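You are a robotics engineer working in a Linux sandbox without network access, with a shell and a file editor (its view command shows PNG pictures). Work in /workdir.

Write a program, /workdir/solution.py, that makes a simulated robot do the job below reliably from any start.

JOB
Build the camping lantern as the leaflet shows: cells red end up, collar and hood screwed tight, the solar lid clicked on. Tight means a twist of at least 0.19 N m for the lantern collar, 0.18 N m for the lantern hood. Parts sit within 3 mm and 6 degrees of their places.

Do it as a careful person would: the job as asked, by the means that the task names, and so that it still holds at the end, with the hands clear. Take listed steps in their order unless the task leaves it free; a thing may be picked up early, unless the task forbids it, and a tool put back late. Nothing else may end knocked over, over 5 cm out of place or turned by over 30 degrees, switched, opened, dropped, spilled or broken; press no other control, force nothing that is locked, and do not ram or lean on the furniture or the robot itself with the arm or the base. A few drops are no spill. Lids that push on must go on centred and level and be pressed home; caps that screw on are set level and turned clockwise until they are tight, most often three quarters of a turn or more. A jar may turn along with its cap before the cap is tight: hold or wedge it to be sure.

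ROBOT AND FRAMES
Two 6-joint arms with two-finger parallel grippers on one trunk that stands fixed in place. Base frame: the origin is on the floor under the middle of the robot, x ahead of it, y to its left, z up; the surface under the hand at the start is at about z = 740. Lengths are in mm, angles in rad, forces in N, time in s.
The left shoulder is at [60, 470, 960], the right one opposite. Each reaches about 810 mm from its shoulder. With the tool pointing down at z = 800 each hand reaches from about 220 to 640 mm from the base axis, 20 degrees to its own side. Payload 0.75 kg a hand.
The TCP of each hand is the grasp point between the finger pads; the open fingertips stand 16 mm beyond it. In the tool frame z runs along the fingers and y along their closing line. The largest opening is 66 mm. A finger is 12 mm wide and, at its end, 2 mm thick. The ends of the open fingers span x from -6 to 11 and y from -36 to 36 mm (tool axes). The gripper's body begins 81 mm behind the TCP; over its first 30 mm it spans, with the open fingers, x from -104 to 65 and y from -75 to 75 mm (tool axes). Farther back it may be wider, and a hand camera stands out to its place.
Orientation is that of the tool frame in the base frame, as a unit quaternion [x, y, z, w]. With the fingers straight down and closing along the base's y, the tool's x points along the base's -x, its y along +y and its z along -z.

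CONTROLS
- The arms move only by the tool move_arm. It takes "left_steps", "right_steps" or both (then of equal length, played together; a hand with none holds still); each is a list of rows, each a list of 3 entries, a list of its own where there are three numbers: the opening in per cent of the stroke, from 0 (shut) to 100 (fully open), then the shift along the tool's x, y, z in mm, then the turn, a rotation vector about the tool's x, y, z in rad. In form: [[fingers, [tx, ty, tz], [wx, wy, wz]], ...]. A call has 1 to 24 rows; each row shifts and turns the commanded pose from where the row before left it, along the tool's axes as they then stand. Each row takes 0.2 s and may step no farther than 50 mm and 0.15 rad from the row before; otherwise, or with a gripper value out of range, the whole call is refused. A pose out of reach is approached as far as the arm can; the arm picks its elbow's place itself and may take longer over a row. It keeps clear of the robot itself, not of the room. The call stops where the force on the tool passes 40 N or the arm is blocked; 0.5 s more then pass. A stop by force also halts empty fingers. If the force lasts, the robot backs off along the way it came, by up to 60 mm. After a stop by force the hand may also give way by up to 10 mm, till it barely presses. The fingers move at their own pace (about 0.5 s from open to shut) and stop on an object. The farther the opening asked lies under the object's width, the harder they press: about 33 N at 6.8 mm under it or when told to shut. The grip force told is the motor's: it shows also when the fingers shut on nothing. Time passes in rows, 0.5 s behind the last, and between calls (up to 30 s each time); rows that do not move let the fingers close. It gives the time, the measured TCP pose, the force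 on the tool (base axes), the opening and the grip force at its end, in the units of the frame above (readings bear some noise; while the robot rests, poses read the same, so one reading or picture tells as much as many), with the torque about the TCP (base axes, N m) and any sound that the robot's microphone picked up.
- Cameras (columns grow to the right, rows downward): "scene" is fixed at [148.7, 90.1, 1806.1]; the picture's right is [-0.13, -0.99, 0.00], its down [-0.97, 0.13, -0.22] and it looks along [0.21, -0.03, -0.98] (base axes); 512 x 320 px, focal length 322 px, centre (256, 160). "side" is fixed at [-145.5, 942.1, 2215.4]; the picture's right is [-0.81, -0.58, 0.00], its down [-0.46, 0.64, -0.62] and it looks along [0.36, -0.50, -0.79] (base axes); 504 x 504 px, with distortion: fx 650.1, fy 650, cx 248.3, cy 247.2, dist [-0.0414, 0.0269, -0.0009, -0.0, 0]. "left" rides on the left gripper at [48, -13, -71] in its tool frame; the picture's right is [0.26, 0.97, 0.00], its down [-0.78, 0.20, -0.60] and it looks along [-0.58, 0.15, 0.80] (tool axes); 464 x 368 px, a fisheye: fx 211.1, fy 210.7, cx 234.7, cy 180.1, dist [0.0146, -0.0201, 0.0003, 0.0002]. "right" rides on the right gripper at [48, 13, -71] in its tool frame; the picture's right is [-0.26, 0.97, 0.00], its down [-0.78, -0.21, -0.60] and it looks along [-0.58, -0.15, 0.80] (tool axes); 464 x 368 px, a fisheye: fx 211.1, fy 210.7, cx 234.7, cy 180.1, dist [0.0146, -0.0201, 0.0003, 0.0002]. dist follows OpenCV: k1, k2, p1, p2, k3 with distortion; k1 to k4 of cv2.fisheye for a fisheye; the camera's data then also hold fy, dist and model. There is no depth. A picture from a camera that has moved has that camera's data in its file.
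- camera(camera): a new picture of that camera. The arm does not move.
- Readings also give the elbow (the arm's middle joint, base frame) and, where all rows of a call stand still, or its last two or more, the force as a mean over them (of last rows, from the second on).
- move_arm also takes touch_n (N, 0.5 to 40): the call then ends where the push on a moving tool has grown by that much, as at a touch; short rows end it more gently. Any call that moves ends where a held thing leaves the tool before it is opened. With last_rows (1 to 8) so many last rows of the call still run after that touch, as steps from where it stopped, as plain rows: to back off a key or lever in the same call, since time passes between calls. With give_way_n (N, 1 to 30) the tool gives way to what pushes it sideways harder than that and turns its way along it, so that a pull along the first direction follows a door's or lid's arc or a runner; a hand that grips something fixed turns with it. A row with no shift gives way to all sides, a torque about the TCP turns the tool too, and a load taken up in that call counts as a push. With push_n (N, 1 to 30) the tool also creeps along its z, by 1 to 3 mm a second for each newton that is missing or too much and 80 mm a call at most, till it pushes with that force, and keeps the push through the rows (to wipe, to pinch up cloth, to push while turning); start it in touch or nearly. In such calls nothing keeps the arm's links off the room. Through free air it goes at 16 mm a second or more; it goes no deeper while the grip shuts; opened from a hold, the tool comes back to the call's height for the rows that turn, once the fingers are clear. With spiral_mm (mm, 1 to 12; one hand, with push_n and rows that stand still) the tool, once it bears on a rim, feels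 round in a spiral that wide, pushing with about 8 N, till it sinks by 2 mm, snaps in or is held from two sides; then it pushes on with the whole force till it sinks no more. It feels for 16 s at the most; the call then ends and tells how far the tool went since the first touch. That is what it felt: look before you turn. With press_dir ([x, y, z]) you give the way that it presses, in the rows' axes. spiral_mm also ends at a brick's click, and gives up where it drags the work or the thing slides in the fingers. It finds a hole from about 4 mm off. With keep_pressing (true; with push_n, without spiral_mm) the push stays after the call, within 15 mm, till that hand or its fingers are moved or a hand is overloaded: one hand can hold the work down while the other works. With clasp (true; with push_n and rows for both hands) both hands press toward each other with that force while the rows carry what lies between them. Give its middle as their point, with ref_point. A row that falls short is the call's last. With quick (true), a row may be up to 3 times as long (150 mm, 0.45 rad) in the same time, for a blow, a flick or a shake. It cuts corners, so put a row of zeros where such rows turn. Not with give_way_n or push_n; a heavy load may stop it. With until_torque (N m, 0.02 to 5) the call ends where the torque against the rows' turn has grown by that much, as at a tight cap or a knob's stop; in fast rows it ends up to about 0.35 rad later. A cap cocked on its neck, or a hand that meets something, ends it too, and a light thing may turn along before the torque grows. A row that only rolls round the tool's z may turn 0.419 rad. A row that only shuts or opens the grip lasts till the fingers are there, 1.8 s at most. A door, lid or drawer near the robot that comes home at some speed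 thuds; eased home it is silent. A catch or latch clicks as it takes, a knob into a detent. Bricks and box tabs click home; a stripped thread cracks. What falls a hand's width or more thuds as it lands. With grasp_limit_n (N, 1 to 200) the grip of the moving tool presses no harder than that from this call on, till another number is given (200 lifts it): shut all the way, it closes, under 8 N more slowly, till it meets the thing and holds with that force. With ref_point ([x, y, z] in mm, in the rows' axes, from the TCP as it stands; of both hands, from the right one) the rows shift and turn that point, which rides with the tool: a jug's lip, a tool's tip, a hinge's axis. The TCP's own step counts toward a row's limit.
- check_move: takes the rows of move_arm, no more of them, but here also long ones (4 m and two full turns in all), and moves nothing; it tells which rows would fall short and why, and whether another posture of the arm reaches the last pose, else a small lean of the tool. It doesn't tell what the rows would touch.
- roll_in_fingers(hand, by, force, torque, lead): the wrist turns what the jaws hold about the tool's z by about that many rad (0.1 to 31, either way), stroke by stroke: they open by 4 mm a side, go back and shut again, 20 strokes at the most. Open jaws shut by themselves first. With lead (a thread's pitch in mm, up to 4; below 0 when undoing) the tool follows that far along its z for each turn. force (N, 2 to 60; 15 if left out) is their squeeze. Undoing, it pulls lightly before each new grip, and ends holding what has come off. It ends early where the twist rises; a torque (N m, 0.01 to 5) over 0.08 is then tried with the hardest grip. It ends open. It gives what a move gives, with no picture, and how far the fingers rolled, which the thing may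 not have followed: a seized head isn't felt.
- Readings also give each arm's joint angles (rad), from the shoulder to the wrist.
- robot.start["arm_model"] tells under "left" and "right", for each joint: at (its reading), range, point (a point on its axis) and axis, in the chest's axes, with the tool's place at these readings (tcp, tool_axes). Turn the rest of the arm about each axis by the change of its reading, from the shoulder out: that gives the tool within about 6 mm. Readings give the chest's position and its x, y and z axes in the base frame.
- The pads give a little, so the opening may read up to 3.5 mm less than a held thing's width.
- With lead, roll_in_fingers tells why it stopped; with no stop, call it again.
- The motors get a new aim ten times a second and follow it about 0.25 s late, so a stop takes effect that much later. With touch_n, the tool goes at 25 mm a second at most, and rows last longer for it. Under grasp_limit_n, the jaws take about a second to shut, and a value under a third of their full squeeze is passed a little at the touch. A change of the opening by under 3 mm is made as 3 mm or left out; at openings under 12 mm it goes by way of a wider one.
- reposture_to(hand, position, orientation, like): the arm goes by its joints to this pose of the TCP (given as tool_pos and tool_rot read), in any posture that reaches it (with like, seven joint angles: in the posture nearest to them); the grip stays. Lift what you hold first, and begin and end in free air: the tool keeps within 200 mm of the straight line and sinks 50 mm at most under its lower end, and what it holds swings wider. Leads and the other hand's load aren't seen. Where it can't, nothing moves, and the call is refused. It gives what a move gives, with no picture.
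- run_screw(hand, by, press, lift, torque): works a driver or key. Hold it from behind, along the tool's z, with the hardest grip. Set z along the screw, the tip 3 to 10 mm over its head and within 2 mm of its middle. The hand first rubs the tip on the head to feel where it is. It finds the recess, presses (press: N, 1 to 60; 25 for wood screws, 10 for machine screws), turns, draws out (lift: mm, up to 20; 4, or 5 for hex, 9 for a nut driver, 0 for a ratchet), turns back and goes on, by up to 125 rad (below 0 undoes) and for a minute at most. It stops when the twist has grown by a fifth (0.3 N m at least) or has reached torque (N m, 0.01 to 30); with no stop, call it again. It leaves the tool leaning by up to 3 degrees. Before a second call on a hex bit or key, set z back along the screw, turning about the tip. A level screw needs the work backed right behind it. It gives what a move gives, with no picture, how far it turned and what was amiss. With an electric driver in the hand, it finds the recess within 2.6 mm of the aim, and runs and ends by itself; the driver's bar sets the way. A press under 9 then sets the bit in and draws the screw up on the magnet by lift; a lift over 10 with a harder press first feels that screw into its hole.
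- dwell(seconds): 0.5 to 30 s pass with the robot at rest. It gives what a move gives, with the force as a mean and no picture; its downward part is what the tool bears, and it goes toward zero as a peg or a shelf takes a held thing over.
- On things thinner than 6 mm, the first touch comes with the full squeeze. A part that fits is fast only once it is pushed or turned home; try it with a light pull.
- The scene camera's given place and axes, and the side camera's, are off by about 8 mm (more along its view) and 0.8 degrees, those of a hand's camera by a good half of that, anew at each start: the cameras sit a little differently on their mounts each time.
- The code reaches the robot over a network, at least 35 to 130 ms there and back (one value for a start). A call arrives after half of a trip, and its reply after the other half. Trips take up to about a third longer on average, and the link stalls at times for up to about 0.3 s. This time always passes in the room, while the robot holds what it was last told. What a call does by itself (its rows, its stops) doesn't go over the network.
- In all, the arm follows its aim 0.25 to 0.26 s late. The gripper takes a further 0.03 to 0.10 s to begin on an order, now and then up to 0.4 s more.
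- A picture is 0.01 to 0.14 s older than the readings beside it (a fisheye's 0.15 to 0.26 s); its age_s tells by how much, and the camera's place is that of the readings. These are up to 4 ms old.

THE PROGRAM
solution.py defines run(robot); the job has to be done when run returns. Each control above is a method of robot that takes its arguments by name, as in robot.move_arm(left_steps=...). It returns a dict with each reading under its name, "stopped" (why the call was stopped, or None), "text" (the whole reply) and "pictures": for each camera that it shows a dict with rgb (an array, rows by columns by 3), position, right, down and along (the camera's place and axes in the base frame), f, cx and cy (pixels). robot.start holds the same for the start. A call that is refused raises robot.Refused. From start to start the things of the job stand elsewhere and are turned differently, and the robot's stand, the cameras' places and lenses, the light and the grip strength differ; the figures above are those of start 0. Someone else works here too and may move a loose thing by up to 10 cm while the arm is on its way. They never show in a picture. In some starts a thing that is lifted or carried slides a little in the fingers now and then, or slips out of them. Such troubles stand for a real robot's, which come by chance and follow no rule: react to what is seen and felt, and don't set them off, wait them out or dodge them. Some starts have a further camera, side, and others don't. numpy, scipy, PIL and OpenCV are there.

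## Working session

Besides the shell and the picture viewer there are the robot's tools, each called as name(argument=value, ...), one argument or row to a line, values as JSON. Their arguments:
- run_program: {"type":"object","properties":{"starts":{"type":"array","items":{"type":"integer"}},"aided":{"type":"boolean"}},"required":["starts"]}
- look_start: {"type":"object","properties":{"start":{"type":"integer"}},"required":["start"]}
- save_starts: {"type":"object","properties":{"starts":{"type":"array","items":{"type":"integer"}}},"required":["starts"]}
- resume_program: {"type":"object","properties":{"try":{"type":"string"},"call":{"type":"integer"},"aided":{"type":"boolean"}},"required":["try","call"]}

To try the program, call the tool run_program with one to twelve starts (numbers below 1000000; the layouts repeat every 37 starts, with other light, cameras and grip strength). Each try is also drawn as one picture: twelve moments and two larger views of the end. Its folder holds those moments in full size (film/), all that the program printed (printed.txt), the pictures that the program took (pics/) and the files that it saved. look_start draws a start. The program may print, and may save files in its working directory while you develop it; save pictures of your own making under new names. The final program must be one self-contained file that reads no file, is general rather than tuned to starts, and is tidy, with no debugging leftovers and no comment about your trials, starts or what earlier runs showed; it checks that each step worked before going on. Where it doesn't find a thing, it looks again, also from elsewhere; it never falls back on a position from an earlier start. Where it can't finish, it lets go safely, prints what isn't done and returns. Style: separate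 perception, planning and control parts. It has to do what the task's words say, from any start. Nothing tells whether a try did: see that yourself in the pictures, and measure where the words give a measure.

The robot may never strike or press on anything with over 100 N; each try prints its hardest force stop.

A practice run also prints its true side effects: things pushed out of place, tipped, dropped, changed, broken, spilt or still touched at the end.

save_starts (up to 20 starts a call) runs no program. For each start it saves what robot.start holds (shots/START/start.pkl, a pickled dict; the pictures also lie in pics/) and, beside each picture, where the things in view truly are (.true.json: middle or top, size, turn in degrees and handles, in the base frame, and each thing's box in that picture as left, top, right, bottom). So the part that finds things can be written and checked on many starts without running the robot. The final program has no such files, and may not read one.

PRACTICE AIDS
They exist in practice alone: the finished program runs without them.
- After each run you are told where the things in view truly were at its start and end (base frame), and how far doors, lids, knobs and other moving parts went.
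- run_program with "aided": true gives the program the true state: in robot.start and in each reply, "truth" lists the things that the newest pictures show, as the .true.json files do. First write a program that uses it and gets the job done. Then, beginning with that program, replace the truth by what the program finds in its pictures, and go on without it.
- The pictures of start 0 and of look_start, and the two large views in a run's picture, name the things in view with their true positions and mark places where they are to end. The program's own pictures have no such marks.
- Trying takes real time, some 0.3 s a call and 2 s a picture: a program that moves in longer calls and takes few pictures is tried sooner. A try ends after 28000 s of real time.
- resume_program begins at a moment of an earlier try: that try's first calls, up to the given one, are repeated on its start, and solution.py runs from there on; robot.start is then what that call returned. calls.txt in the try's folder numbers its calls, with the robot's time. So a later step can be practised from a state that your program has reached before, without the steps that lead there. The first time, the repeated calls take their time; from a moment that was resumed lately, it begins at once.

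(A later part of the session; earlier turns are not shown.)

```bash
cd /workdir && cat src/e_planning.py src/f_control.py
```

```text
from d_scene import *  # build:drop

# ======================================================================================
# Planning
# ======================================================================================

# How high over a part's underside the TCP takes it.
GRIP_HEIGHT = {"foot": 30, "cell": 42, "collar": 34, "tower": 33, "globe": 56, "cone": 27, "hood": 23, "lid": 19.3}
# How high over the table a part's underside is: where it enters the lantern, where it may be let go, and at last.
MOUTH = {"cell": 40, "collar": 40, "tower": 136, "globe": 67, "cone": 136, "hood": 136, "lid": 145}
LODGED = {"cell": 21, "collar": 35, "tower": 68, "globe": 61, "cone": 112, "hood": 130, "lid": 143}
SEAT = {"cell": 4, "collar": 30.3, "tower": 67, "globe": 60.7, "cone": 109, "hood": 127, "lid": 141}
FULL_OPENING = 66.0
STROKE = 5.3
LEANS = np.arange(0, 53, 4) * DEG
CEILING = TABLE + 260


def tool_pose(position, facing, lean=0.0):
    """The tool with its camera facing that way, and its fingers leaning that much ahead of straight down."""
    return Pose(position, rot(UP * facing) @ rot([0, -lean, 0]) @ np.diag([-1.0, 1.0, -1.0]))


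def outward(model, place):
    """The direction from an arm's shoulder to a place."""
    return bearing(place - model.chain.shoulder)


def within_reach(model, pose):
    """The pose, drawn toward the shoulder as far as need be."""
    return pose.shifted(heading(outward(model, pose.p)) * 1.2 * min(model.slack(pose) + 6, 0))


def opening_for(thing):
    return min(2 * thing.shape.radius + 16, FULL_OPENING)


def hover_height(*things):
    """How high the TCP is while the fingertips are well over these things."""
    return max(thing.points[:, 2].max() for thing in things) + FINGERTIP + 18


def hand_boxes(opening):
    """Boxes round a finger, the gripper's body and its camera mounts, as corners in the tool's axes, y mirrored."""
    y = opening / 2
    return np.array([((-5, y, 6), (10, y + 6, FINGERTIP)), ((-10, y + 1, -8), (13, y + 12, 6)),
                     ((-21, y + 2, -36), (19, y + 24, -8)), ((-28, y + 5, -75), (29, y + 40, -36)),
                     ((-36, 0, -130), (36, 75, -78)), ((-104, 0, -140), (-30, 38, -76)),
                     ((30, 0, -120), (66, 32, -60)), ((-40, 0, -230), (40, 45, -130))], float)


class Obstacles:
    """The table, and points on everything that a hand could meet on it. Where there is no mat, a rack may be."""

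    RACK = 20.0

    def __init__(self, scene, things):
        low = GRID[~scene.bare & (scene.looks > 2)]
        self.points = np.concatenate([scene.leaflet, low + UP * self.RACK, *(thing.points for thing in things)])

    def clearance(self, tool, opening, held=None):
        """How far the hand, and what it holds, is from the nearest of them. The fingers may go down to the table."""
        local = tool.inv()(self.points[norm(self.points - tool((0, 0, -50))) < 170])
        boxes, mirrored = hand_boxes(opening), np.c_[local[:, 0], np.abs(local[:, 1]), local[:, 2]]
        gaps = norm(mirrored - np.clip(mirrored, boxes[:, :1], boxes[:, 1:]))
        over_table = (boxes[3:] * tool.R[2]).min(1).sum(1).min() + tool.p[2] - TABLE
        return min(gaps.min(initial=40), held.distance(local).min(initial=40) if held else 40, over_table)

    def crossing(self, start, goal, opening, held=None):
        """The lowest level at which the tool can cross from above one pose to above another."""
        way = start.twist_to(goal)
        level = min(start.p[2], goal.p[2])
        for share in np.linspace(0, 1, int(norm(way[:2]) / 12 + norm(way[3:]) / 0.15) + 2):
            pose = start.nudged(way * share)
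            while level < CEILING and self.clearance(pose.at_level(level), opening, held) < 18:
                level += 6
        return level


class Grasp:
    """A way for one arm to take a part."""

    def __init__(self, model, facing, lean):
        self.model, self.facing, self.lean, self.cost = model, facing, lean, 0.0

    def pose(self, thing):
        tilt = abs(np.sin(self.lean))
        if thing.upright:
            pad = 0.0 if thing.kind in ("collar", "hood") else 2.0
            height = GRIP_HEIGHT[thing.kind] - FINGERTIP * (1 - np.cos(self.lean)) + 6 * tilt
            return tool_pose(thing.pose(UP * height), self.facing, self.lean) @ Pose((-pad, 0, 0))
        facing = self.facing + wrap(bearing(thing.pose.axis) - self.facing, np.pi)
        tip = tool_pose(thing.pose(UP * thing.shape.height * 0.6), facing, self.lean)
        return tip.at_level(TABLE + max(thing.shape.radius - 9, 0) + 1 + 6 * tilt) @ Pose((-2.5, 0, -FINGERTIP))

    def rights(self, thing):
        """Whether the wrist is far enough toward a part's top end to stand it up."""
        return self.pose(thing).axis @ thing.pose.axis < -0.6


def grasps(scene, models, thing, leans):
    """The ways to take a part, the best first."""
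    obstacles, found = Obstacles(scene, scene.besides(thing)), []
    for model in models:
        if not thing.upright:
            facings, leans = bearing(thing.pose.axis) + np.array([0, np.pi]), np.arange(-38, 47, 7) * DEG
        elif thing.shape.corners:
            facings = bearing(thing.pose.R[:, 1]) + np.arange(0, 360, 60) * DEG
        else:
            facings = outward(model, thing.pose.p) + np.arange(0, 360, 15) * DEG
        for grasp in (Grasp(model, facing, lean) for facing in facings for lean in leans):
            pose = grasp.pose(thing)
            slack = model.slack(pose)
            clearance = obstacles.clearance(pose, opening_for(thing)) if slack > 0 else 0
            if clearance > 0.5:
                grasp.cost = (20 * ramp(clearance, 12, 0) ** 2 + 6 * abs(grasp.lean) + 2 * ramp(slack, 20, 0)
                              + 0.3 * wrap(grasp.facing - outward(model, pose.p)) ** 2 + 15 * (not grasp.rights(thing)))
                found.append(grasp)
    found.sort(key=lambda grasp: grasp.cost)
    return (grasp for grasp in found if can_come_down(grasp.model, grasp.pose(thing), hover_height(thing)))


def can_come_down(model, pose, level):
    return all(model.posture(end) is not None for end in (pose, within_reach(model, pose.at_level(level))))


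def free_room(scene, things, margin=0.0):
    """For each place on the table, how far it is from the things, the leaflet, or a margin beyond the mat's end."""
    room = cv2.distanceTransform(scene.bare.astype(np.uint8), cv2.DIST_L2, 5) * GRID_STEP
    benches = cv2.connectedComponents((room > 20).astype(np.uint8))[1]
    room = (room + margin * (room > 42)) * (benches == np.bincount(benches[benches > 0]).argmax())
    for thing in things:
        room = np.minimum(room, norm((GRID - thing.middle)[..., :2]) - (thing.shape.radius if thing.upright else 35))
    for point in scene.leaflet[scene.leaflet[:, 2] < TABLE + 1]:
        room = np.minimum(room, norm(GRID - point) - 40)
    return room


def spare_reach(model, places, height, lean=0.0):
    """How much farther than places on the table an arm reaches, with its tool at a height and leaning outward."""
    way, hand = places - model.chain.shoulder - model.errors[6:], norm(model.chain.wrist)
    return model.chain.reach - np.hypot(norm(way[..., :2]) - hand * np.sin(lean),
                                        way[..., 2] + height + hand * np.cos(lean))


def lean_needed(model):
    """For each place on the table, the least lean with which an arm can work there."""
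    reached = np.array([spare_reach(model, GRID, 85, lean) > 10 for lean in LEANS])
    return np.where(reached.any(0) & (spare_reach(model, GRID, 85) < 300), LEANS[reached.argmax(0)], np.pi)


def can_build(model, place, kind):
    return spare_reach(model, place, 155 + GRIP_HEIGHT[kind]) > -5


def choose_site(scene, models, foot):
    """Where to build: a roomy place to which most parts can be brought without being set down on the way."""
    room = free_room(scene, scene.besides(foot), 25)
    spares = np.array([spare_reach(model, GRID, 205) for model in models])
    best = spares.max(0)
    cost = (6 * ramp(room, 80, 45) ** 2 + 100 * ramp(room, 45, 25) + 200 * ((best < 8) | (best > 250))
            + 1.5 * ramp(best, 60, 8) + np.abs(GRID[..., 1]) / 400 + norm(GRID - foot.pose.p) / 1000)
    for thing in scene.things:
        takers = [spare_reach(model, thing.pose.p, GRIP_HEIGHT[thing.kind]) > 0 for model in models]
        cost += 0.9 * ~(spares[takers] > 10).any(0)
    return GRID.reshape(-1, 3)[cost.argmin()]


def relay_costs(scene, thing, giver, takers):
    """How bad each place is for one arm to set a part down, so that one of the takers gets it from straight above."""
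    room = free_room(scene, scene.besides(thing)) - thing.shape.radius
    give, take = lean_needed(giver), np.min([lean_needed(model) for model in takers], 0)
    cost = (20 * ramp(room, 40, 10) ** 2 + 100 * ((room < 10) | (give > LEANS[-1])) + 4 * give
            + 8 * (take > 0) + 8 * take + norm(GRID - thing.pose.p) / 150 + np.abs(GRID[..., 1]) / 300)
    if scene.lantern:
        cost += 10 * ramp(norm(GRID - scene.lantern.pose.p), 130, 90)
    return cost


def relay_places(scene, thing, giver, takers, lean):
    """Such places within reach of a tool that leans so much, the best first."""
    cost, places = relay_costs(scene, thing, giver, takers) + 100 * (lean_needed(giver) > lean + 1.5 * DEG), []
    while cost.min() < 100 and len(places) < 60:
        places.append(GRID.reshape(-1, 3)[cost.argmin()])
        cost[norm(GRID - places[-1]) < 25] = np.inf
    return places


def choose_grasp(scene, models, builders, thing):
    """How to take a part: from straight above by an arm that can build with it, or else so as to pass it on."""
    options = list(itertools.islice(grasps(scene, builders, thing, [0]), int(thing.upright)))
    if not options or options[0].cost > 8:
        for model in models:
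            costs = relay_costs(scene, thing, model, builders)
            leans = LEANS[LEANS >= lean_needed(model).flat[costs.argmin()]]
            for grasp in itertools.islice(itertools.chain(grasps(scene, [model], thing, leans),
                                                          grasps(scene, [model], thing, LEANS)), 1):
                grasp.cost += 8 + costs.min() + 10 * (thing.upright and grasp.lean not in leans)
                options.append(grasp)
    return min(options, key=lambda grasp: grasp.cost, default=None)


def placings(model, held, now, places, obstacles):
    """Poses of the tool that stand the held part on a place, the best first; then those that lay it there."""
    upright = (now @ held.pose).levelled().R
    stands = ([Pose(place, rot(UP * turn) @ upright) for turn in np.arange(0, 360, 15) * DEG] for place in places)
    flat = (now @ held.pose).R
    lays = ([Pose(place + UP * held.shape.width / 2, rot(UP * (outward(model, place) + turn - bearing(flat[:, 2]))) @ flat)
             @ Pose(-UP * held.shape.height / 2) for turn in (np.pi / 2, -np.pi / 2)]
            for place in places if abs(flat[2, 2]) < 0.2)
    for ends in itertools.chain(stands, lays):
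        found = []
        for pose in (end @ held.pose.inv() for end in ends):
            if model.slack(pose) > 0 and pose.axis[2] < -0.55 and can_come_down(model, pose, pose.p[2] + 60):
                clearance = obstacles.clearance(pose, opening_for(held), held)
                twist = wrap(bearing(-pose.R[:, 0]) - outward(model, pose.p))
                if clearance > 4:
                    cost = 20 * ramp(clearance, 14, 0) ** 2 + 0.2 * norm(now.twist_to(pose)[3:]) + 0.3 * twist ** 2
                    found.append((cost, pose))
        yield from (pose for _, pose in sorted(found, key=lambda entry: entry[0]))


class Search:
    """Where to feel next for a mouth that lies a little off from where it was seen."""

    OFFSETS = np.stack(np.meshgrid(*[np.arange(-5, 5.01, 0.2)] * 2), -1)

    def __init__(self):
        self.odds = (1 + (norm(self.OFFSETS) / 1.3) ** 2) ** -2.5

    def best(self):
        return self.OFFSETS.reshape(-1, 2)[cv2.GaussianBlur(self.odds, (0, 0), 2.5).argmax()]

    def missed(self, offset):
        self.odds *= 1 - 0.85 * np.exp(-(norm(self.OFFSETS - offset) / 0.9) ** 2)
from e_planning import *  # build:drop


# ======================================================================================
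# Control
# ======================================================================================

class Setback(Exception):
    """A step didn't work; it may be tried again."""


class Arm:
    """Brings a soft arm to true poses, by closing a loop over its readings.

    Each joint sags under its load and trails its aim by some play, so the aim is set ahead by both.
    """

    PLAY = np.array([5.0, 13.0, 5.0, 1.5, 0.5, 5.0]) * 1e-3
    STIFFNESS = np.array([43.0, 265.0, 227.0, 10.4, 37.0, 10.4])
    DROOP = np.array([0, 5.5e-5, 0, 0, 0, 0])  # per mm of the tool's lever about each joint
    TIGHT = 0.3  # well over what the job asks, since the reading is rough

    def __init__(self, robot, side):
        self.robot, self.side = robot, side
        self.model = ArmModel(robot.start, side)
        self.chain = self.model.chain
        # At the start the hand is told to point straight down, and hangs a little under its aim.
        told = self.chain.tool.nudged(np.r_[9 * UP, swing(self.chain.tool.axis, -UP)])
        self.aim = self.chain.inverse(told, self.chain.at)
        self.bias = np.zeros(6)
        self.opening = FULL_OPENING
        self.held, self.clicked = None, False
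        self.read(robot.start)

    def read(self, reply):
        """Takes in a reply. The joint angles come in coarse steps, and are refined with the tool's pose."""
        reading = {key[len(self.side) + 1:]: value for key, value in reply.items() if key.startswith(self.side)}
        q = np.array(reading["joint angles"])[JOINTS]
        tool, J = self.chain.jacobian(q)
        weights = 1 / np.array([0.1] * 3 + [6e-4] * 3)
        off = tool.twist_to(Pose(reading["tool_pos"], Rotation.from_quat(reading["tool_rot"]).as_matrix()))
        J = J * weights[:, None]
        self.q = q + np.linalg.solve(J.T @ J + np.eye(6) / 5e-4 ** 2, J.T @ (off * weights))
        self.force, self.moment = np.array(reading["ft_force"]), np.array(reading["moment"])
        self.gap = reading["finger_gap"]
        self.listen(reply)

    def listen(self, reply):
        self.clicked |= any(sound in str(reply.get("heard")) for sound in ("snap", "click"))
        if reply.get("heard") or reply.get("stopped"): note("SOUND", reply.get("heard"), reply.get("stopped"))  # build:note

    @property
    def pose(self):
        return self.model.forward(self.q)

    @property
    def slant(self):
        """The angle between the fingers and the axis of the part that they hold."""
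        return norm(swing(self.held.pose.axis, -UP))

    def grips(self, thing):
        """Whether the fingers are shut on something as wide as the thing."""
        return self.opening == 0 and -5.5 < self.gap - thing.shape.width < 3.5

    def sag(self, q):
        return self.bias + self.DROOP * self.chain.jacobian(q)[1][2]

    def send(self, aims, openings=None):
        """Plays joint aims, each in as few rows as it takes."""
        rows = []
        for aim, self.opening in zip(aims, openings or [self.opening] * len(aims)):
            way = self.chain.forward(self.aim).twist_to(self.chain.forward(aim))
            count = int(max(norm(way[:3]) / 45, norm(way[3:]) / 0.14)) + 1
            poses = [self.chain.forward(q) for q in np.linspace(self.aim, aim, count + 1)]
            for step in (a.inv() @ b for a, b in zip(poses, poses[1:])):
                rows.append([100 * self.opening / FULL_OPENING, step.p.tolist(), rotvec(step.R).tolist()])
            self.aim = np.array(aim)
        for first in range(0, len(rows), 24):
            try:
                reply = self.robot.move_arm(**{f"{self.side}_steps": rows[first:first + 24]})
            except self.robot.Refused as refusal:
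                raise Setback(f"a move was refused ({refusal})") from refusal
            self.read(reply)
            if reply["stopped"] or "out of reach" in reply["text"]:
                self.aim = self.q.copy()
                raise Setback(f"the {self.side} arm was stopped ({reply['stopped'] or 'out of reach'})")

    def follow(self, path):
        """Runs along joint angles, and learns the sag from where that ends, unless the tool rests on something."""
        aims, before, lead = [], self.q, np.clip(self.aim - self.q - self.sag(self.q), -self.PLAY, self.PLAY)
        for q in path:
            share = ramp(np.abs(q - before), 0, 1.5e-3)
            lead = share * np.sign(q - before) * self.PLAY + (1 - share) * lead / 2
            aims.append(q + self.sag(q) + lead)
            before = q
        self.send(aims)
        note("  go", self.side[0], len(path), self.pose.p, rot(-UP * outward(self.model, self.pose.p)) @ (self.pose.p - self.model.forward(path[-1]).p), ((self.q - path[-1]) * 1000).round(), self.force, self.gap, (self.bias * 1000).round())  # build:note
        if self.force[2] < 3:
            self.bias += 0.3 * np.clip(path[-1] - self.q, -0.01, 0.01)

    def posture(self, pose):
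        q = self.model.posture(pose)
        if q is None:
            raise Setback(f"the {self.side} arm doesn't reach {pose.p.round()}")
        return q

    def line(self, first, pose, stride):
        """Joint angles along a straight line from a posture to a pose."""
        last, start = self.posture(pose), self.model.forward(first).p
        poses = [self.model.forward(q) for q in np.linspace(first, last, 7)]
        turn = 6 * max(norm(a.twist_to(b)[3:]) for a, b in zip(poses, poses[1:]))
        count = int(max(norm(pose.p - start) / stride, turn / 0.12, np.abs(last - first).max() / 0.15)) + 1
        path = []
        for share in np.arange(1, count + 1) / count:
            q = first + (last - first) * share
            straight = self.model.inverse(Pose(start + (pose.p - start) * share, self.model.forward(q).R), q)
            path.append(straight if straight is not None and self.chain.allows(straight) else q)
        return path

    def move(self, *poses, stride=25.0):
        path = [self.q]
        for pose in poses:
            path += self.line(path[-1], pose, stride)
        self.follow(path[1:])

    def rise(self, level):
        self.move(within_reach(self.model, self.pose.at_level(level)), stride=8)

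    def settle(self, pose, tolerance=0.7):
        """Edges toward a pose till the tool is that near it."""
        for _ in range(8):
            if norm((pose.p - self.pose.p) * (1, 1, 0.6)) < tolerance:
                break
            self.move(pose)

    def lower(self, pose, stride=5.0):
        """Goes down to a pose step by step, till it is there or rests on something. Tells how far above it stays."""
        count = int(abs(self.pose.p[2] - pose.p[2]) / stride) + 1
        for level in np.linspace(self.pose.p[2], pose.p[2], count + 1)[1:]:
            self.move(pose.at_level(level))
            if self.pose.p[2] - level > (1.5 if self.force[2] > 4 else 9):
                break
        return self.pose.p[2] - pose.p[2]

    def bear(self, poses, force):
        """Runs through poses at the level where the tool rests, pressing straight down with about that force."""
        aims, q = [], self.q
        for pose in poses:
            q = self.model.inverse(pose.at_level(self.pose.p[2]), q)
            if q is None:
                raise Setback(f"the {self.side} arm doesn't reach {pose.p.round()}")
            torque = -force * self.chain.jacobian(q)[1][2] / 1000
            aims.append(q + self.sag(q) + torque / self.STIFFNESS + np.clip(torque / 0.5, -1, 1) * self.PLAY)
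        self.send(aims)
        note("  bear", force, self.pose.p, rot(-UP * outward(self.model, self.pose.p)) @ (self.pose.p - pose.p), ((self.q - q) * 1000).round(), "roll %.2f" % self.q[5], self.force, self.moment, self.gap)  # build:note

    def relax(self):
        self.bear([self.pose], 0)

    def press(self, pose, most):
        """Presses ever harder on what the tool rests on, till that clicks."""
        level = self.pose.p[2]
        for force in np.arange(6, most + 1, 3):
            if self.clicked or self.pose.p[2] < level - 5 or norm((self.pose.p - pose.p)[:2]) > 6:
                break
            self.bear([pose], force)
        self.relax()

    def screw(self, pose, twists):
        """Turns the held cap clockwise for one stroke. Tells whether it got tight.

        Pressing on the cap keeps the lantern from turning along. The twists felt on this cap are added to the
        list; the first of them are those of the free thread and the wrist's own friction.
        """
        axis, turned, snug = pose(self.held.pose.p), 0.0, 0
        while turned < STROKE and snug < 24 and norm(self.pose.p - pose.p) < 8 and self.grips(self.held):
            rising = len(twists) > 3 and np.mean(twists[-2:]) - np.median(twists[:10]) > 0.05
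            snug = snug + 1 if rising else 0
            angles = np.minimum(turned + np.array([0.08] if rising else [0.13, 0.26, 0.39]), STROKE)
            self.bear([pose.turned(-UP * angle, axis) for angle in angles], min(10 + 1.5 * snug, 19))
            turned = angles[-1]
            twists.append(self.moment[2])
            if max(np.mean(twists[-2:]), twists[-1] - 0.06) - np.median(twists[:10]) > self.TIGHT:
                return True
        return False

    def grip(self, opening):
        self.send([self.aim] * 4, [opening] * 4)

    def release(self, opening):
        """Stops pushing, and eases the fingers open."""
        self.relax()
        self.send([self.aim] * 12, np.repeat(np.clip(self.gap + np.array([-3, 1, 4, 99]), 0, opening), 3).tolist())
        self.held = None

    def look(self):
        self.read(self.robot.dwell(seconds=0.5))
        reply = self.robot.camera(camera=self.side)
        self.listen(reply)
        return View(reply["pictures"][self.side], self.model, self.q, self.gap, self.held)
```

```bash
cd /workdir && cat src/d_scene.py
```

```text
from c_vision import *  # build:drop

# ======================================================================================
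# Perception: finding the parts, and calibrating the arms on them
# ======================================================================================

GRID_STEP = 4.0
GRID = np.stack(np.meshgrid(np.arange(180, 820, GRID_STEP), np.arange(-680, 680, GRID_STEP), TABLE,
                            indexing="ij"), -1)[:, :, 0]
SIGHT = 560.0
# What gives a standing part away: a colour, at a height, between two radii.
MARKS = {"foot": ("green", 35, 20, 27), "cell": ("red", 45, 0, 7), "collar": ("yellow", 30, 0, 28),
         "tower": ("white", 40, 3, 9), "globe": ("rim", 60, 24, 27), "cone": ("white", 18, 4, 26),
         "hood": ("green", 14, 0, 28), "lid": ("yellow", 8, 19, 26)}
# How far a guess may be off, in shift and in turn.
UNCALIBRATED = (20, 20, 15, 0.02, 0.02, 0.5)
LEVEL = (20, 20, 15, 0.002, 0.002, 0.5)
ON_TABLE = (8, 8, 0.3, 0.002, 0.002, 0.5)
CLOSE_BY = (8, 8, 0.8, 0.002, 0.002, 0.5)
IN_HAND = (1.5, 0.5, 1.5, 0.01, 0.03, 0.1)


def ring(radius, count=36):
    return heading(np.linspace(0, 2 * np.pi, count, endpoint=False)) * radius


def marked_places(view, colour, height, inner, outer):
    """The places on the table over which a picture shows a ring or disc of a colour."""
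    image = tint(view.rgb, colour)
    if colour == "rim":
        image = ramp(cv2.morphologyEx(cv2.blur(image, (2, 2)), cv2.MORPH_TOPHAT, np.ones((7, 7))), 0.2, 0.7)
    places, pixels = (cv2.resize(grid, None, fx=2, fy=2) for grid in (GRID, view.project(GRID + UP * height)))
    steps = np.arange(-20, 21) * GRID_STEP / 2
    radii = np.hypot(*np.meshgrid(steps, steps))
    mark, surround = (radii >= inner) & (radii <= outer), (radii > outer + 2) & (radii < outer + 10)
    score = cv2.filter2D(view.sample(pixels, image * view.free), -1, mark / mark.sum() - surround / surround.sum())
    peaks = (score == cv2.dilate(score, np.ones((15, 15)))) & (score > 0.25)
    places = places[peaks][np.argsort(-score[peaks])]
    return places[norm(places - view.pose.p) < SIGHT][:10]


class Sighting:
    """A part as one picture shows it near a guess, and how sure that is."""

    def __init__(self, view, guess, spread, others=(), reaches=(8, 8, 5, 3, 2), turns=3):
        shape, bare = guess.shape, [Thing(guess.kind, Pose())]
        turns = np.arange(turns) / turns * shape.period if shape.period else [0]
        fit = max((Fit([view], bare, guess.pose @ Pose(R=rot(UP * turn)), spread, reaches, others) for turn in turns),
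                  key=lambda fit: fit.matched)
        thing = Thing(guess.kind, fit.pose)
        self.view, self.kind, self.fit, self.seen = view, guess.kind, fit, view.pose.inv() @ fit.pose
        support = fit.support
        if self.kind == "cell" and view.share(thing.pose.p + ring(16), "mat", [thing]) < 0.5:
            support = min(support * 1.6, 0.9)  # its grey end doesn't stand out from the rack
        self.score = support * view.likeness(thing, others) * (view.shows(thing.points, others).mean() > 0.5)

    @property
    def thing(self):
        return Thing(self.kind, self.view.pose @ self.seen)

    @property
    def place(self):
        """Where the part stands, if it stands on the table."""
        thing = self.thing
        way = thing.middle - self.view.pose.p
        return thing.pose.p + way * (TABLE - thing.pose.p[2]) / way[2] * thing.upright

    @property
    def sharpness(self):
        """Scales a miss by what the picture can tell: much across the line of sight, and little along it."""
        way = self.thing.middle - self.view.pose.p
        across, along = 0.15 + 0.0015 * norm(way), 4e-4 * norm(way) ** 2 / np.sqrt(SHAPES[self.kind].radius)
        return rot(swing(-UP, unit(way))).T / np.array([[across], [across], [along]])


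def apart(sightings):
    """Of sightings that claim the same spot, the best."""
    kept = []
    for sighting in sorted(sightings, key=lambda sighting: -sighting.score):
        if not any(sighting.thing.overlaps(other.thing) for other in kept):
            kept.append(sighting)
    return kept


def on_mat(view, thing):
    """Whether mat shows round a thing, as it doesn't round the leaflet's drawings."""
    return view.share(thing.middle * (1, 1, 0) + UP * TABLE + ring(thing.shape.radius + 24), "mat", [thing]) > 0.3


def standing_parts(view, kinds, spread, others=()):
    """Sightings of the upright parts of these kinds in a picture."""
    found = []
    for kind in kinds:
        for place in marked_places(view, *MARKS[kind]):
            guess = Thing(kind, Pose(place))
            if on_mat(view, guess) and (kind == "foot" or view.likeness(guess) > 0.25):
                sighting = Sighting(view, guess, spread, others)
                if sighting.score > 0.5 and norm(sighting.thing.pose.p - place) < 0.14 * norm(place - view.pose.p):
                    found.append(sighting)
    return apart(found)


def lying_parts(view, kind, others):
    """Sightings of parts of a kind that lie on their side."""
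    colour, along, radius = MARKS[kind][0], {"cell": 44, "tower": 20}[kind], SHAPES[kind].radius
    found = []
    for place in marked_places(view, "pale" if kind == "tower" else colour, radius, 0, radius):
        guesses = [Thing(kind, Pose(place + UP * radius - way * along, rot(swing(UP, way)))) for way in ring(1, 48)]
        guess = max(guesses, key=view.likeness)
        if view.likeness(guess) > 0.5 and on_mat(view, guess):
            found.append(Sighting(view, guess, ON_TABLE, others))
    return apart([sighting for sighting in found if sighting.score > 0.55])


def clusters(sightings, gate):
    """Sorts sightings of standing parts into groups that are of one part each."""
    places = np.array([sighting.place for sighting in sightings]).reshape(-1, 3)
    kinds = np.array([sighting.kind for sighting in sightings])
    near = (norm(places[:, None] - places) < gate) & (kinds[:, None] == kinds)
    groups = []
    while near.any():
        members = near[near.sum(1).argmax()].copy()
        groups.append(list(itertools.compress(sightings, members)))
        near[members], near[:, members] = False, False
    return groups


def adjust(models, groups, slack):
    """Sets the arms' errors so that each part is seen in one place on the table. Gives the parts."""
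    middles = np.array([np.median([sighting.thing.middle for sighting in group], 0) for group in groups])
    rises = np.array([Thing(group[0].kind, Pose()).middle for group in groups])
    spread = np.r_[np.tile(ArmModel.SPREAD, len(models)),
                   np.ravel([(1e3, 1e3, 3 if group[0].kind == "cell" else 0.3) for group in groups])]
    first = 9 * len(models)
    for _ in range(6):
        rows, misses = [], []
        for index, group in enumerate(groups):
            for sighting in group:
                view, middle, scale = sighting.view, sighting.thing.middle, sighting.sharpness
                row, at = np.zeros((3, len(spread))), 9 * models.index(view.model)
                row[:, at:at + 9] = np.c_[np.c_[scale, np.cross(middle - view.tool.p, scale)] @ view.jacobian, scale]
                row[:, first + 3 * index:first + 3 * index + 3] = -scale
                rows.append(row)
                misses.append(scale @ (middle - middles[index]))
        misses, rows = np.array(misses), np.concatenate(rows)
        weights = np.repeat(1 / (1 + (norm(misses) / slack) ** 2), 3)
        off = np.r_[np.ravel([model.errors for model in models]), np.ravel((middles - rises - TABLE) * UP)]
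        step = -np.linalg.solve(rows.T @ (rows * weights[:, None]) + np.diag(spread ** -2.0),
                                rows.T @ (weights * misses.ravel()) + off / spread ** 2)
        for model, change in zip(models, step[:first].reshape(-1, 9)):
            model.errors = model.errors + change
        middles += step[first:].reshape(-1, 3)
        for view in {sighting.view for group in groups for sighting in group}:
            view.place()
    return [Thing(group[0].kind, Pose(place, max(group, key=lambda sighting: sighting.score).thing.pose.levelled().R))
            for group, place in zip(groups, middles - rises)]


def calibrate(models, sightings):
    """Finds the arms' errors from sightings of standing parts. Gives the parts, or None if too few were seen."""
    for gate, slack in ((50, 20), (25, 6), (12, 3), (6, 2)):
        if gate < 10:
            again = (Sighting(sighting.view, Thing(sighting.kind, sighting.thing.pose.levelled()), LEVEL,
                              reaches=(3, 2), turns=1) for sighting in sightings)
            sightings = [sighting for sighting in again if sighting.score > 0.55]
        groups = [group for group in clusters(sightings, gate)
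                  if len(group) > 1 + (gate > 10) and (gate < 20 or group[0].kind != "cell")]
        if any(sum(sighting.view.model is model for group in groups for sighting in group) < 12 for model in models):
            return None
        things = adjust(models, groups, slack)
    return [thing for k, thing in enumerate(things) if not any(thing.overlaps(other) for other in things[:k])]


class Scene:
    """What is believed to be on the table: loose parts, the lantern so far, the leaflet and the bare mat."""

    LEAFLET = np.array([(0.45 * up, across, 0.89 * up) for up in range(0, 301, 15) for across in range(-210, 211, 15)])

    def __init__(self, views, things):
        self.things, self.lantern, self.lost = [], None, set()
        self.looks, self.mat, self.white = np.zeros((3, *GRID.shape[:2]), np.float32)
        self.covered = np.zeros(GRID.shape[:2], bool)
        for thing in things:
            self.add(thing)
        for view in views:
            view.place()
            self.chart(view)
        self.leaflet = self._leaflet()(self.LEAFLET)

    @property
    def everything(self):
        return self.things + (self.lantern.things if self.lantern else [])

    def chart(self, view):
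        """Counts, for each place on the table, how often it was in sight, and showed mat or paper."""
        near = norm(GRID - view.pose.p) < SIGHT
        shown = view.shows(GRID[near], self.everything)
        rgb = view.sample(view.project(GRID))[near]
        self.looks[near] += shown
        self.mat[near] += shown * (tint(rgb, "mat") > 0.6)
        self.white[near] += shown * tint(rgb, "white")

    def _leaflet(self):
        """The middle of the leaflet's lower edge: a line with mat before it and paper behind."""
        paper = (self.white - self.mat) / (self.looks + 0.5)
        steps = np.arange(-66, 67) * GRID_STEP
        x, y = np.meshgrid(steps, steps, indexing="ij")
        best = []
        for turn in np.arange(-30, 31, 2) * DEG:
            back, side = x * np.cos(turn) + y * np.sin(turn), np.abs(y * np.cos(turn) - x * np.sin(turn))
            edge = (np.abs(back) < 12) * np.where(side < 210, np.sign(back), -0.5 * (side < 250))
            score = cv2.filter2D(paper, -1, edge, borderType=cv2.BORDER_CONSTANT) * (GRID[..., 0] > 450)
            best.append((score.max(), turn, score.argmax()))
        _, turn, index = max(best)
        return Pose(GRID.reshape(-1, 3)[index], rot(UP * turn))

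    @property
    def bare(self):
        """Where there is mat, or a part has stood."""
        return cv2.medianBlur(((self.mat > 0.25 * self.looks) | self.covered).astype(np.uint8), 3) > 0

    def add(self, thing):
        self.things.append(thing)
        self.covered |= thing.distance(GRID + UP * (thing.shoulder - TABLE - 5)) < 7

    def update(self, view):
        """Forgets the parts that a picture shows gone."""
        for thing in list(self.things):
            others = self.besides(thing)
            if norm(thing.middle - view.pose.p) < SIGHT and view.shows(thing.points, others).mean() > 0.7:
                if view.share(thing.points, "mat", others) > 0.6 and view.likeness(thing, others) < 0.3:
                    self.forget(thing)
        self.chart(view)

    def forget(self, thing):
        note("FORGET", thing.kind, thing.pose.p)  # build:note
        self.things = [other for other in self.things if other is not thing]
        self.lost.add(thing.kind)

    def loose(self, kind):
        return [thing for thing in self.things if thing.kind == kind]

    def besides(self, thing):
        return [other for other in self.everything if other is not thing]

    def locate(self, view, thing):
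        """Corrects a part's pose from a close picture. Tells whether it is there."""
        sighting = Sighting(view, thing, CLOSE_BY, self.besides(thing), reaches=(14, 8, 4, 2))
        note("locate", thing.kind, sighting.score, sighting.fit.support, sighting.thing.pose.p - thing.pose.p)  # build:note
        if sighting.score > 0.5:
            thing.pose = sighting.thing.pose
        else:
            self.forget(thing)
        return thing in self.things

    def discover(self, views, kind):
        """Takes in the parts of a kind that at least two of the pictures show anew."""
        known, found = self.everything, []
        for view in views:
            found += standing_parts(view, [kind], ON_TABLE, known)
            if kind in ("cell", "tower"):
                found += lying_parts(view, kind, known)
        for group in clusters(found, 5):
            thing = max(group, key=lambda sighting: sighting.fit.matched).thing
            if len(group) > 1 and self.missing(kind) and thing.distance(self.leaflet).min() > 3:
                if not any(thing.overlaps(other) for other in self.everything):
                    self.add(thing)

    def missing(self, kind):
        return sum(thing.kind == kind for thing in self.everything) < (3 if kind == "cell" else 1)


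def locate_held(view):
    """Corrects the pose of the part in the hand, which may have slid down in the fingers."""
    held, view.held = view.held, None
    down = -view.tool.R[2]
    fits = [Fit([view], [Thing(held.kind, Pose())], held.pose.shifted(down * slide), IN_HAND, (10, 5, 3, 2),
                in_hand=True) for slide in (0, 6, 12, 18)]
    fit = max(fits, key=lambda fit: fit.support + 0.1 * (fit is fits[0]))
    note("inhand", fit.support, fit.expected, held.pose.twist_to(fit.pose) * [1, 1, 1, 57, 57, 57], fit.pose.p)  # build:note
    if fit.support > 0.4:
        held.pose = fit.pose
    view.held = held


class Lantern:
    """The foot, and the parts that are on it, given in its frame."""

    def __init__(self, pose):
        self.pose, self.parts = pose, [Thing("foot", Pose())]

    @property
    def things(self):
        return [part.within(self.pose) for part in self.parts]

    @property
    def height(self):
        return max(part.pose.p[2] + part.shape.height for part in self.parts)

    def locate(self, view, place=None):
        """Corrects the pose from a picture. Tells whether the lantern is where it was, or near the place."""
        start = Pose(self.pose.p if place is None else place, self.pose.R).at_level(TABLE).levelled()
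        fit = max((Fit([view], self.parts, start @ Pose(R=rot(UP * turn)), CLOSE_BY, (12, 8, 4, 2))
                   for turn in (0, -0.6, 0.6)), key=lambda fit: fit.matched)
        note("lantern", fit.support, fit.expected, self.pose.twist_to(fit.pose), fit.pose.p)  # build:note
        if fit.support > 0.35:
            self.pose = fit.pose
        return fit.support > 0.35

    def seek(self, view):
        """Finds the lantern anywhere in a picture, by its uppermost wide part."""
        part = [part for part in self.parts if part.shape.radius > 20][-1]
        colour, height, inner, outer = MARKS[part.kind]
        return any(self.locate(view, place) for place in marked_places(view, colour, part.pose.p[2] + height, inner, outer))

    def measure_top(self, view):
        """Corrects the pose of the newest part from a picture. Gives the height of its underside, or nan."""
        *below, top = self.things
        sighting = Sighting(view, top, (1, 1, 5, 0.005, 0.005, 0.5), below)
        note("TOP", top.kind, sighting.fit.support, sighting.fit.expected, self.pose.inv()(sighting.thing.pose.p), sighting.thing.pose.p[2] - TABLE)  # build:note
        if sighting.fit.support + 0.2 * view.likeness(sighting.thing, below) < 0.38:
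            return np.nan
        self.parts[-1].pose = (self.pose.inv() @ sighting.thing.pose).levelled()
        return self.parts[-1].pose.p[2]
```

```bash
cd /workdir && python3 tools/stats.py 013; python3 tools/events.py 013 | cut -c1-200 | head -60; python3 tools/tight.py 013
```

```text
013_start101 {'FORGET collar [417.04 129.12 739.9 ]': 1}
013_start113 {'FORGET globe [ 382.81 -117.33 740.24]': 2, "SETBACK the globe isn't where it was": 1, 'SOUND None stopped in row 8 (left hand): the held thing left': 1, 'SETBACK the left arm was stopped (stopped in row 8 (left han': 1}
013_start114 {"SETBACK the right arm doesn't reach [ 499. -268. 838.]": 8}
013_start116 {'FORGET globe [490.42 -41.99 740.19]': 2, "SETBACK the globe isn't where it was": 1}
013_start117 {'FORGET foot [498.39 114.84 739.81]': 2, "SETBACK the foot isn't where it was": 1, 'FORGET globe [489.75 88.26 740. ]': 1, "SETBACK the globe isn't where it was": 7, 'FORGET globe [490.47 88.16 739.91]': 1, 'FORGET globe [491.03 88.04 739.92]': 1, 'FORGET globe [490.39 88.15 739.91]': 1, 'FORGET globe [490.79 87.92 739.92]': 1, 'FORGET globe [490.79 88.19 739.94]': 1, 'SOUND thud stopped in row 6 (left hand): the held thing left': 1, 'SETBACK the left arm was stopped (stopped in row 6 (left han': 1, 'FORGET globe [485.92 93.14 739.93]': 1}
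013_start23 {'SOUND None stopped in row 5 (left hand): the held thing left': 1, 'SETBACK the left arm was stopped (stopped in row 5 (left han': 1}
013_start34 {'FORGET cone [ 585.86 -116.87 739.91]': 1, "SETBACK the tower doesn't come within reach": 4}
013_start41 {'FORGET foot [411.07 -20.43 739.74]': 2, "SETBACK the foot isn't where it was": 1}
gap cell       n=46 12.0 12.2 12.4 .. 12.6 .. 12.6 12.6 12.7
gap collar     n=41 55.5 55.7 55.7 .. 56.6 .. 57.0 57.0 57.0
gap cone       n=17 51.0 51.0 51.0 .. 51.8 .. 53.5 53.6 53.7
gap foot       n=14 55.5 55.6 55.7 .. 56.6 .. 57.0 57.1 57.1
gap globe      n=22 51.4 51.4 51.7 .. 52.3 .. 52.8 52.8 52.8
gap hood       n=61 56.2 56.2 56.2 .. 56.5 .. 57.0 57.1 57.2
gap lid        n=15 51.2 51.2 51.4 .. 51.5 .. 51.8 51.9 52.0
gap tower      n=37 17.2 17.2 17.2 .. 17.4 .. 19.2 19.6 19.6
gapz           n=253 -3.3 -2.8 -1.8 .. -0.1 .. 2.0 2.5 3.3
inhand cell    n=94 0.29 0.44 0.49 .. 0.85 .. 0.95
inhand collar  n=35 0.75 0.75 0.76 .. 0.84 .. 0.91
inhand cone    n=43 0.67 0.68 0.72 .. 0.94 .. 1.00
inhand foot    n=28 0.77 0.79 0.80 .. 0.84 .. 0.91
inhand globe   n=42 0.00 0.38 0.52 .. 0.98 .. 1.00
inhand hood    n=34 0.80 0.82 0.82 .. 0.88 .. 0.94
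inhand lid     n=31 0.62 0.63 0.65 .. 0.72 .. 0.79
inhand shift   n=383 0.0 0.0 0.0 .. 0.4 .. 5.0 5.3 17.7
inhand tower   n=76 0.74 0.82 0.84 .. 0.89 .. 1.00
lantern        n=274 0.42 0.45 0.46 .. 0.82 .. 1.00
loc cell       n=46 0.62 0.62 0.63 .. 0.92 .. 0.96
loc collar     n=16 0.90 0.91 0.91 .. 0.93 .. 1.00
loc cone       n=17 0.94 0.94 0.94 .. 0.98 .. 1.00
loc foot       n=28 0.00 0.00 0.82 .. 0.90 .. 0.99
loc globe      n=31 0.00 0.01 0.39 .. 0.99 .. 1.00
loc hood       n=16 0.76 0.81 0.87 .. 0.96 .. 0.99
loc lid        n=15 0.68 0.71 0.73 .. 0.77 .. 0.85
loc tower      n=37 0.68 0.69 0.74 .. 0.96 .. 1.00
peck cell      n=37 16.2 16.5 16.8 .. 17.8 .. 18.6 18.8 18.9 19.5 19.5 19.5 19.6 36.9
peck collar    n=15 34.9 35.1 35.2 .. 35.7 .. 35.7 35.8 35.8 35.9 36.0 39.6 40.6 40.9
peck cone      n=24 109.0 110.1 110.1 .. 122.1 .. 123.7 123.8 123.8 123.8 123.9 124.0 135.3 136.0
peck globe     n=11 60.3 60.4 60.8 .. 61.2 .. 61.0 61.1 61.2 61.2 61.3 61.4 61.5 62.6
peck hood      n=12 129.0 129.4 129.5 .. 129.8 .. 129.7 129.8 129.8 129.9 130.0 130.1 134.9 136.3
peck lid       n=10 142.7 142.8 143.0 .. 143.1 .. 143.0 143.0 143.1 143.1 143.1 143.1 143.2 143.4
peck tower     n=15 67.2 67.3 67.4 .. 68.2 .. 68.2 68.2 68.3 68.5 68.6 125.1 125.5 125.6
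top cell       n=36 0.4 1.0 1.2 .. 2.6 .. 3.9 3.9 4.5
top collar     n=37 30.6 30.8 30.9 .. 31.7 .. 32.3 32.3 32.4
top cone       n=11 108.4 108.6 108.7 .. 108.8 .. 109.0 109.1 109.1
top globe      n=11 60.4 60.6 60.6 .. 60.7 .. 60.8 61.0 61.0
top hood       n=55 126.6 126.7 126.8 .. 127.2 .. 127.8 127.9 127.9
top lid        n=10 141.1 141.2 141.2 .. 141.3 .. 141.3 141.4 141.5
top tower      n=12 67.5 67.5 67.6 .. 68.2 .. 68.6 69.0 69.7
topsup cell    n=36 0.39 0.42 0.45 .. 0.58 .. 0.68
topsup collar  n=37 0.85 0.90 0.91 .. 0.97 .. 1.00
topsup cone    n=11 0.55 0.76 0.80 .. 0.82 .. 0.91
topsup globe   n=11 0.89 0.99 1.00 .. 1.00 .. 1.00
topsup hood    n=55 0.78 0.80 0.80 .. 0.88 .. 0.99
topsup lid     n=10 0.71 0.74 0.75 .. 0.77 .. 0.86
topsup tower   n=12 0.50 0.54 0.63 .. 0.79 .. 0.82
013_start101
   45 t=61 MOVED collar 95 (hand 232)
013_start103
   388 t=499 SLID cell [ 0. -1.  4.] z769 tilt 0 gap 56
013_start113
   528 t=637 MOVED globe 22 (hand 238)
   558 t=670 SLID globe [  1. -31. -70.] z789 tilt 0 gap 0
   1045 t=1255 SLID lid [-1. -1. -4.] z769 tilt 1 gap 51
013_start114
   274 t=368 SLID collar [ 0. -0. -5.] z865 tilt 1 gap 57
013_start116
   438 t=551 MOVED globe 23 (hand 494)
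013_start117
   110 t=184 MOVED foot 23 (hand 448)
   617 t=787 SLID globe [  10.    3. -141.] z792 tilt 0 gap 0
013_start23
   486 t=592 SLID globe [-3.  1. -6.] z788 tilt 4 gap 51
   516 t=625 SLID globe [   3.   -1. -118.] z788 tilt 0 gap 0
013_start34
   154 t=219 SLID cell [ 1. -6. -4.] z786 tilt 1 gap 12
013_start53
   517 t=652 SLID globe [ -3.  -2. -18.] z789 tilt 1 gap 52
   593 t=741 SLID cone [-4. -3. -5.] z769 tilt 2 gap 51
start101 collar total 718 free 0.08 last [0.26 0.3  0.36] F 13.0 deg past .19: 8 gapmin 55.7
start101 hood   total 1493 free 0.07 last [0.21 0.32 0.29] F 19.0 deg past .19: 31 gapmin 56.3
start102 collar total 720 free 0.08 last [0.24 0.36 0.36] F 14.5 deg past .19: 9 gapmin 55.7
start102 hood   total 1505 free 0.08 last [0.28 0.32 0.32] F 19.0 deg past .19: 13 gapmin 55.4
start103 collar total 720 free 0.09 last [0.04 0.33 0.43] F 11.5 deg past .19: 10 gapmin 55.8
start103 hood   total 1492 free 0.08 last [0.24 0.34 0.28] F 19.0 deg past .19: 39 gapmin 56.4
start104 collar total 720 free 0.10 last [0.26 0.31 0.31] F 13.0 deg past .19: 8 gapmin 56.1
start104 hood   total 1503 free 0.08 last [0.31 0.28 0.35] F 14.5 deg past .19: 50 gapmin 56.2
start113 collar total 721 free 0.11 last [0.24 0.34 0.48] F 16.0 deg past .19: 13 gapmin 55.5
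start113 hood   total 1501 free 0.07 last [0.27 0.31 0.34] F 16.0 deg past .19: 51 gapmin 55.1
start114 collar total 720 free 0.11 last [0.28 0.28 0.43] F 14.5 deg past .19: 10 gapmin 56.4
start116 collar total 717 free 0.09 last [0.21 0.31 0.33] F 13.0 deg past .19: 6 gapmin 56.1
start116 hood   total 1489 free 0.06 last [0.25 0.28 0.35] F 19.0 deg past .19: 34 gapmin 56.4
start117 collar total 719 free 0.09 last [0.28 0.31 0.33] F 13.0 deg past .19: 29 gapmin 55.5
start23 collar total 719 free 0.08 last [0.24 0.28 0.34] F 14.5 deg past .19: 10 gapmin 55.9
start23 hood   total 1508 free 0.07 last [0.25 0.3  0.36] F 16.0 deg past .19: 32 gapmin 56.3
start34 collar total 719 free 0.10 last [0.28 0.29 0.31] F 13.0 deg past .19: 29 gapmin 55.6
start34 hood   total 1507 free 0.08 last [0.25 0.3  0.36] F 16.0 deg past .19: 56 gapmin 55.2
start41 collar total 720 free 0.11 last [0.22 0.28 0.32] F 13.0 deg past .19: 8 gapmin 55.8
start41 hood   total 1491 free 0.08 last [0.25 0.32 0.32] F 19.0 deg past .19: 38 gapmin 56.4
start53 collar total 720 free 0.10 last [0.27 0.27 0.5 ] F 16.0 deg past .19: 13 gapmin 56.0
start53 hood   total 1492 free 0.08 last [0.31 0.29 0.32] F 19.0 deg past .19: 43 gapmin 56.2
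```

```bash
cd /workdir && grep -v "  go\|  bear" runs/013_start114/notes.txt | tail -30 | cut -c1-220; echo; grep -v "  go\|  bear" runs/013_start117/notes.txt | grep -n -i "globe\|SETBACK\|SOUND" | cut -c1-260 | head -60
```

```text
547 inhand 0.85 66 [ 0.9  -0.   -0.02  0.06  0.08 -0.01] [ 2.78  0.08 27.4 ]
547 lantern 0.92 104 [-0.28  0.12  0.11  0.    0.   -0.05] [362.19  77.2  740.33]
560 inhand 0.8 66 [ 0.01  0.06 -0.05 -0.12  0.21  0.1 ] [ 2.79  0.15 27.35]
560 PECK cone [0. 0.] [  0.73  -0.61 120.79] [ 0.6 -1.   0.3]
569 PECK cone [-0.2  0.2] [ -0.22  -0.31 110.07] [ 0.5 -3.1  4.8]
575 lantern 0.86 171 [ 0.62 -0.03 -0.65  0.   -0.    0.91] [362.81  77.17 739.67]
575 TOP cone 0.91 80 [ -0.03  -0.11 108.85] 108.53
576 TAKE hood right [ 499.47 -267.55  740.01] [-0. -0.  1.] 369.73 40.0 17.76
579 locate hood 0.96 0.96 [-0.61  0.38  0.19]
597 gap hood 56.6 [-0.17  0.37  0.25]
600 inhand 0.9 126 [ 0.08 -0.11  0.16  0.   -0.59 -0.26] [14.7  -0.14 18.07]
600 SET hood [472.  68. 740.] [0. 0. 1.] [ 0.05  0.63 -0.77]
600 SETBACK the right arm doesn't reach [ 499. -268.  838.]
600 SET hood [472.  68. 740.] [0. 0. 1.] [ 0.05  0.63 -0.77]
600 SETBACK the right arm doesn't reach [ 499. -268.  838.]
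600 SET hood [472.  68. 740.] [0. 0. 1.] [ 0.05  0.63 -0.77]
600 SETBACK the right arm doesn't reach [ 499. -268.  838.]
600 SET hood [472.  68. 740.] [0. 0. 1.] [ 0.05  0.63 -0.77]
600 SETBACK the right arm doesn't reach [ 499. -268.  838.]
600 SET hood [472.  68. 740.] [0. 0. 1.] [ 0.05  0.63 -0.77]
600 SETBACK the right arm doesn't reach [ 499. -268.  838.]
600 SET hood [472.  68. 740.] [0. 0. 1.] [ 0.05  0.63 -0.77]
600 SETBACK the right arm doesn't reach [ 499. -268.  838.]
600 SET hood [472.  68. 740.] [0. 0. 1.] [ 0.05  0.63 -0.77]
600 SETBACK the right arm doesn't reach [ 499. -268.  838.]
600 SET hood [472.  68. 740.] [0. 0. 1.] [ 0.05  0.63 -0.77]
600 SETBACK the right arm doesn't reach [ 499. -268.  838.]
600 SET hood [ 500. -256.  740.] [ 0. -0.  1.] [ 0.63 -0.05 -0.77]
603 inhand 0.88 126 [-0.04  0.02 -0.01 -0.   -0.1  -0.  ] [14.66 -0.12 18.06]
609 rest [1.34 0.92 0.58] [-2.3 -0.2  5. ]

1:108 things lid[ 478. -162.  740.] hood[449. -36. 740.] cone[ 565. -140.  740.] collar[357. 170. 740.] foot[498. 115. 740.] cell[385. 250. 741.] tower[470. 391. 740.] globe[586.  43. 740.] cell[338. 341. 742.] cell[623. 347. 740.]
6:112 SETBACK the foot isn't where it was
7:121 FOUND {'foot'} 2 lid[ 478. -162.  740.] hood[449. -36. 740.] cone[ 565. -140.  740.] collar[357. 170. 740.] cell[385. 250. 741.] tower[470. 391. 740.] globe[586.  43. 740.] cell[338. 341. 742.] cell[623. 347. 740.] foot[439.  53. 740.]
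74:489 TAKE globe left [586.14  43.42 739.95] [-0.  0.  1.] -39.03 36.0 12.78
75:492 locate globe 0.85 0.85 [0.15 0.2  0.58]
76:510 gap globe 52.5 [ 0.7  -0.62  0.14]
78:513 SET globe [488.  88. 740.] [-0.  0.  1.] [ 0.36 -0.47 -0.81]
81:525 TAKE globe left [489.75  88.26 740.  ] [-0.  0.  1.] -41.61 0.0 0.89
82:528 locate globe 0.49 1.0 [ 1.27 -0.32  0.43]
83:528 FORGET globe [489.75  88.26 740.  ]
84:528 SETBACK the globe isn't where it was
85:537 FOUND {'globe'} 2 lid[ 478. -162.  740.] hood[449. -36. 740.] cone[ 565. -140.  740.] globe[490.  88. 740.]
86:537 TAKE globe left [490.47  88.16 739.91] [0. 0. 1.] -41.57 0.0 0.95
87:540 locate globe 0.48 1.0 [ 0.36 -0.21  0.46]
88:540 FORGET globe [490.47  88.16 739.91]
89:540 SETBACK the globe isn't where it was
90:549 FOUND {'globe'} 2 lid[ 478. -162.  740.] hood[449. -36. 740.] cone[ 565. -140.  740.] globe[491.  88. 740.]
91:549 TAKE globe left [491.03  88.04 739.92] [0. 0. 1.] -41.55 0.0 1.0
92:552 locate globe 0.48 1.0 [-0.04  0.2   0.24]
93:552 FORGET globe [491.03  88.04 739.92]
94:552 SETBACK the globe isn't where it was
95:561 FOUND {'globe'} 2 lid[ 478. -162.  740.] hood[449. -36. 740.] cone[ 565. -140.  740.] globe[490.  88. 740.]
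96:561 TAKE globe left [490.39  88.15 739.91] [0. 0. 1.] -41.58 0.0 0.94
97:564 locate globe 0.48 1.0 [ 0.47 -0.11  0.32]
98:564 FORGET globe [490.39  88.15 739.91]
99:564 SETBACK the globe isn't where it was
100:573 FOUND {'globe'} 2 lid[ 478. -162.  740.] hood[449. -36. 740.] cone[ 565. -140.  740.] globe[491.  88. 740.]
101:573 TAKE globe left [490.79  87.92 739.92] [0. 0. 1.] -41.57 0.0 0.99
102:576 locate globe 0.48 1.0 [0.28 0.17 0.27]
103:576 FORGET globe [490.79  87.92 739.92]
104:576 SETBACK the globe isn't where it was
105:585 FOUND {'globe'} 2 lid[ 478. -162.  740.] hood[449. -36. 740.] cone[ 565. -140.  740.] globe[491.  88. 740.]
106:585 TAKE globe left [490.79  88.19 739.94] [0. 0. 1.] -41.55 0.0 0.97
107:588 locate globe 0.49 1.0 [ 0.13 -0.21  0.43]
108:588 FORGET globe [490.79  88.19 739.94]
109:588 SETBACK the globe isn't where it was
110:597 FOUND {'globe'} 2 lid[ 478. -162.  740.] hood[449. -36. 740.] cone[ 565. -140.  740.] globe[491.  88. 740.]
111:597 TAKE globe left [490.52  88.01 739.92] [0. 0. 1.] -41.58 0.0 0.96
112:600 locate globe 0.51 1.0 [0.37 0.1  0.41]
113:613 gap globe 52.2 [-0.02  0.13  0.03]
115:617 SOUND thud stopped in row 6 (left hand): the held thing left the tool; the commanded pose is now the measured one
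116:617 SETBACK the left arm was stopped (stopped in row 6 (left hand): the held thing left the tool; the commanded pose is now the measured one)
117:629 FOUND {'globe'} 3 lid[ 478. -162.  740.] hood[449. -36. 740.] cone[ 565. -140.  740.] globe[486.  93. 740.]
118:629 TAKE globe left [485.92  93.14 739.93] [0. 0. 1.] -41.5 0.0 0.28
119:632 locate globe 0.39 1.0 [ 0.71 -0.12  0.51]
120:632 FORGET globe [485.92  93.14 739.93]
121:632 SETBACK the globe isn't where it was
```

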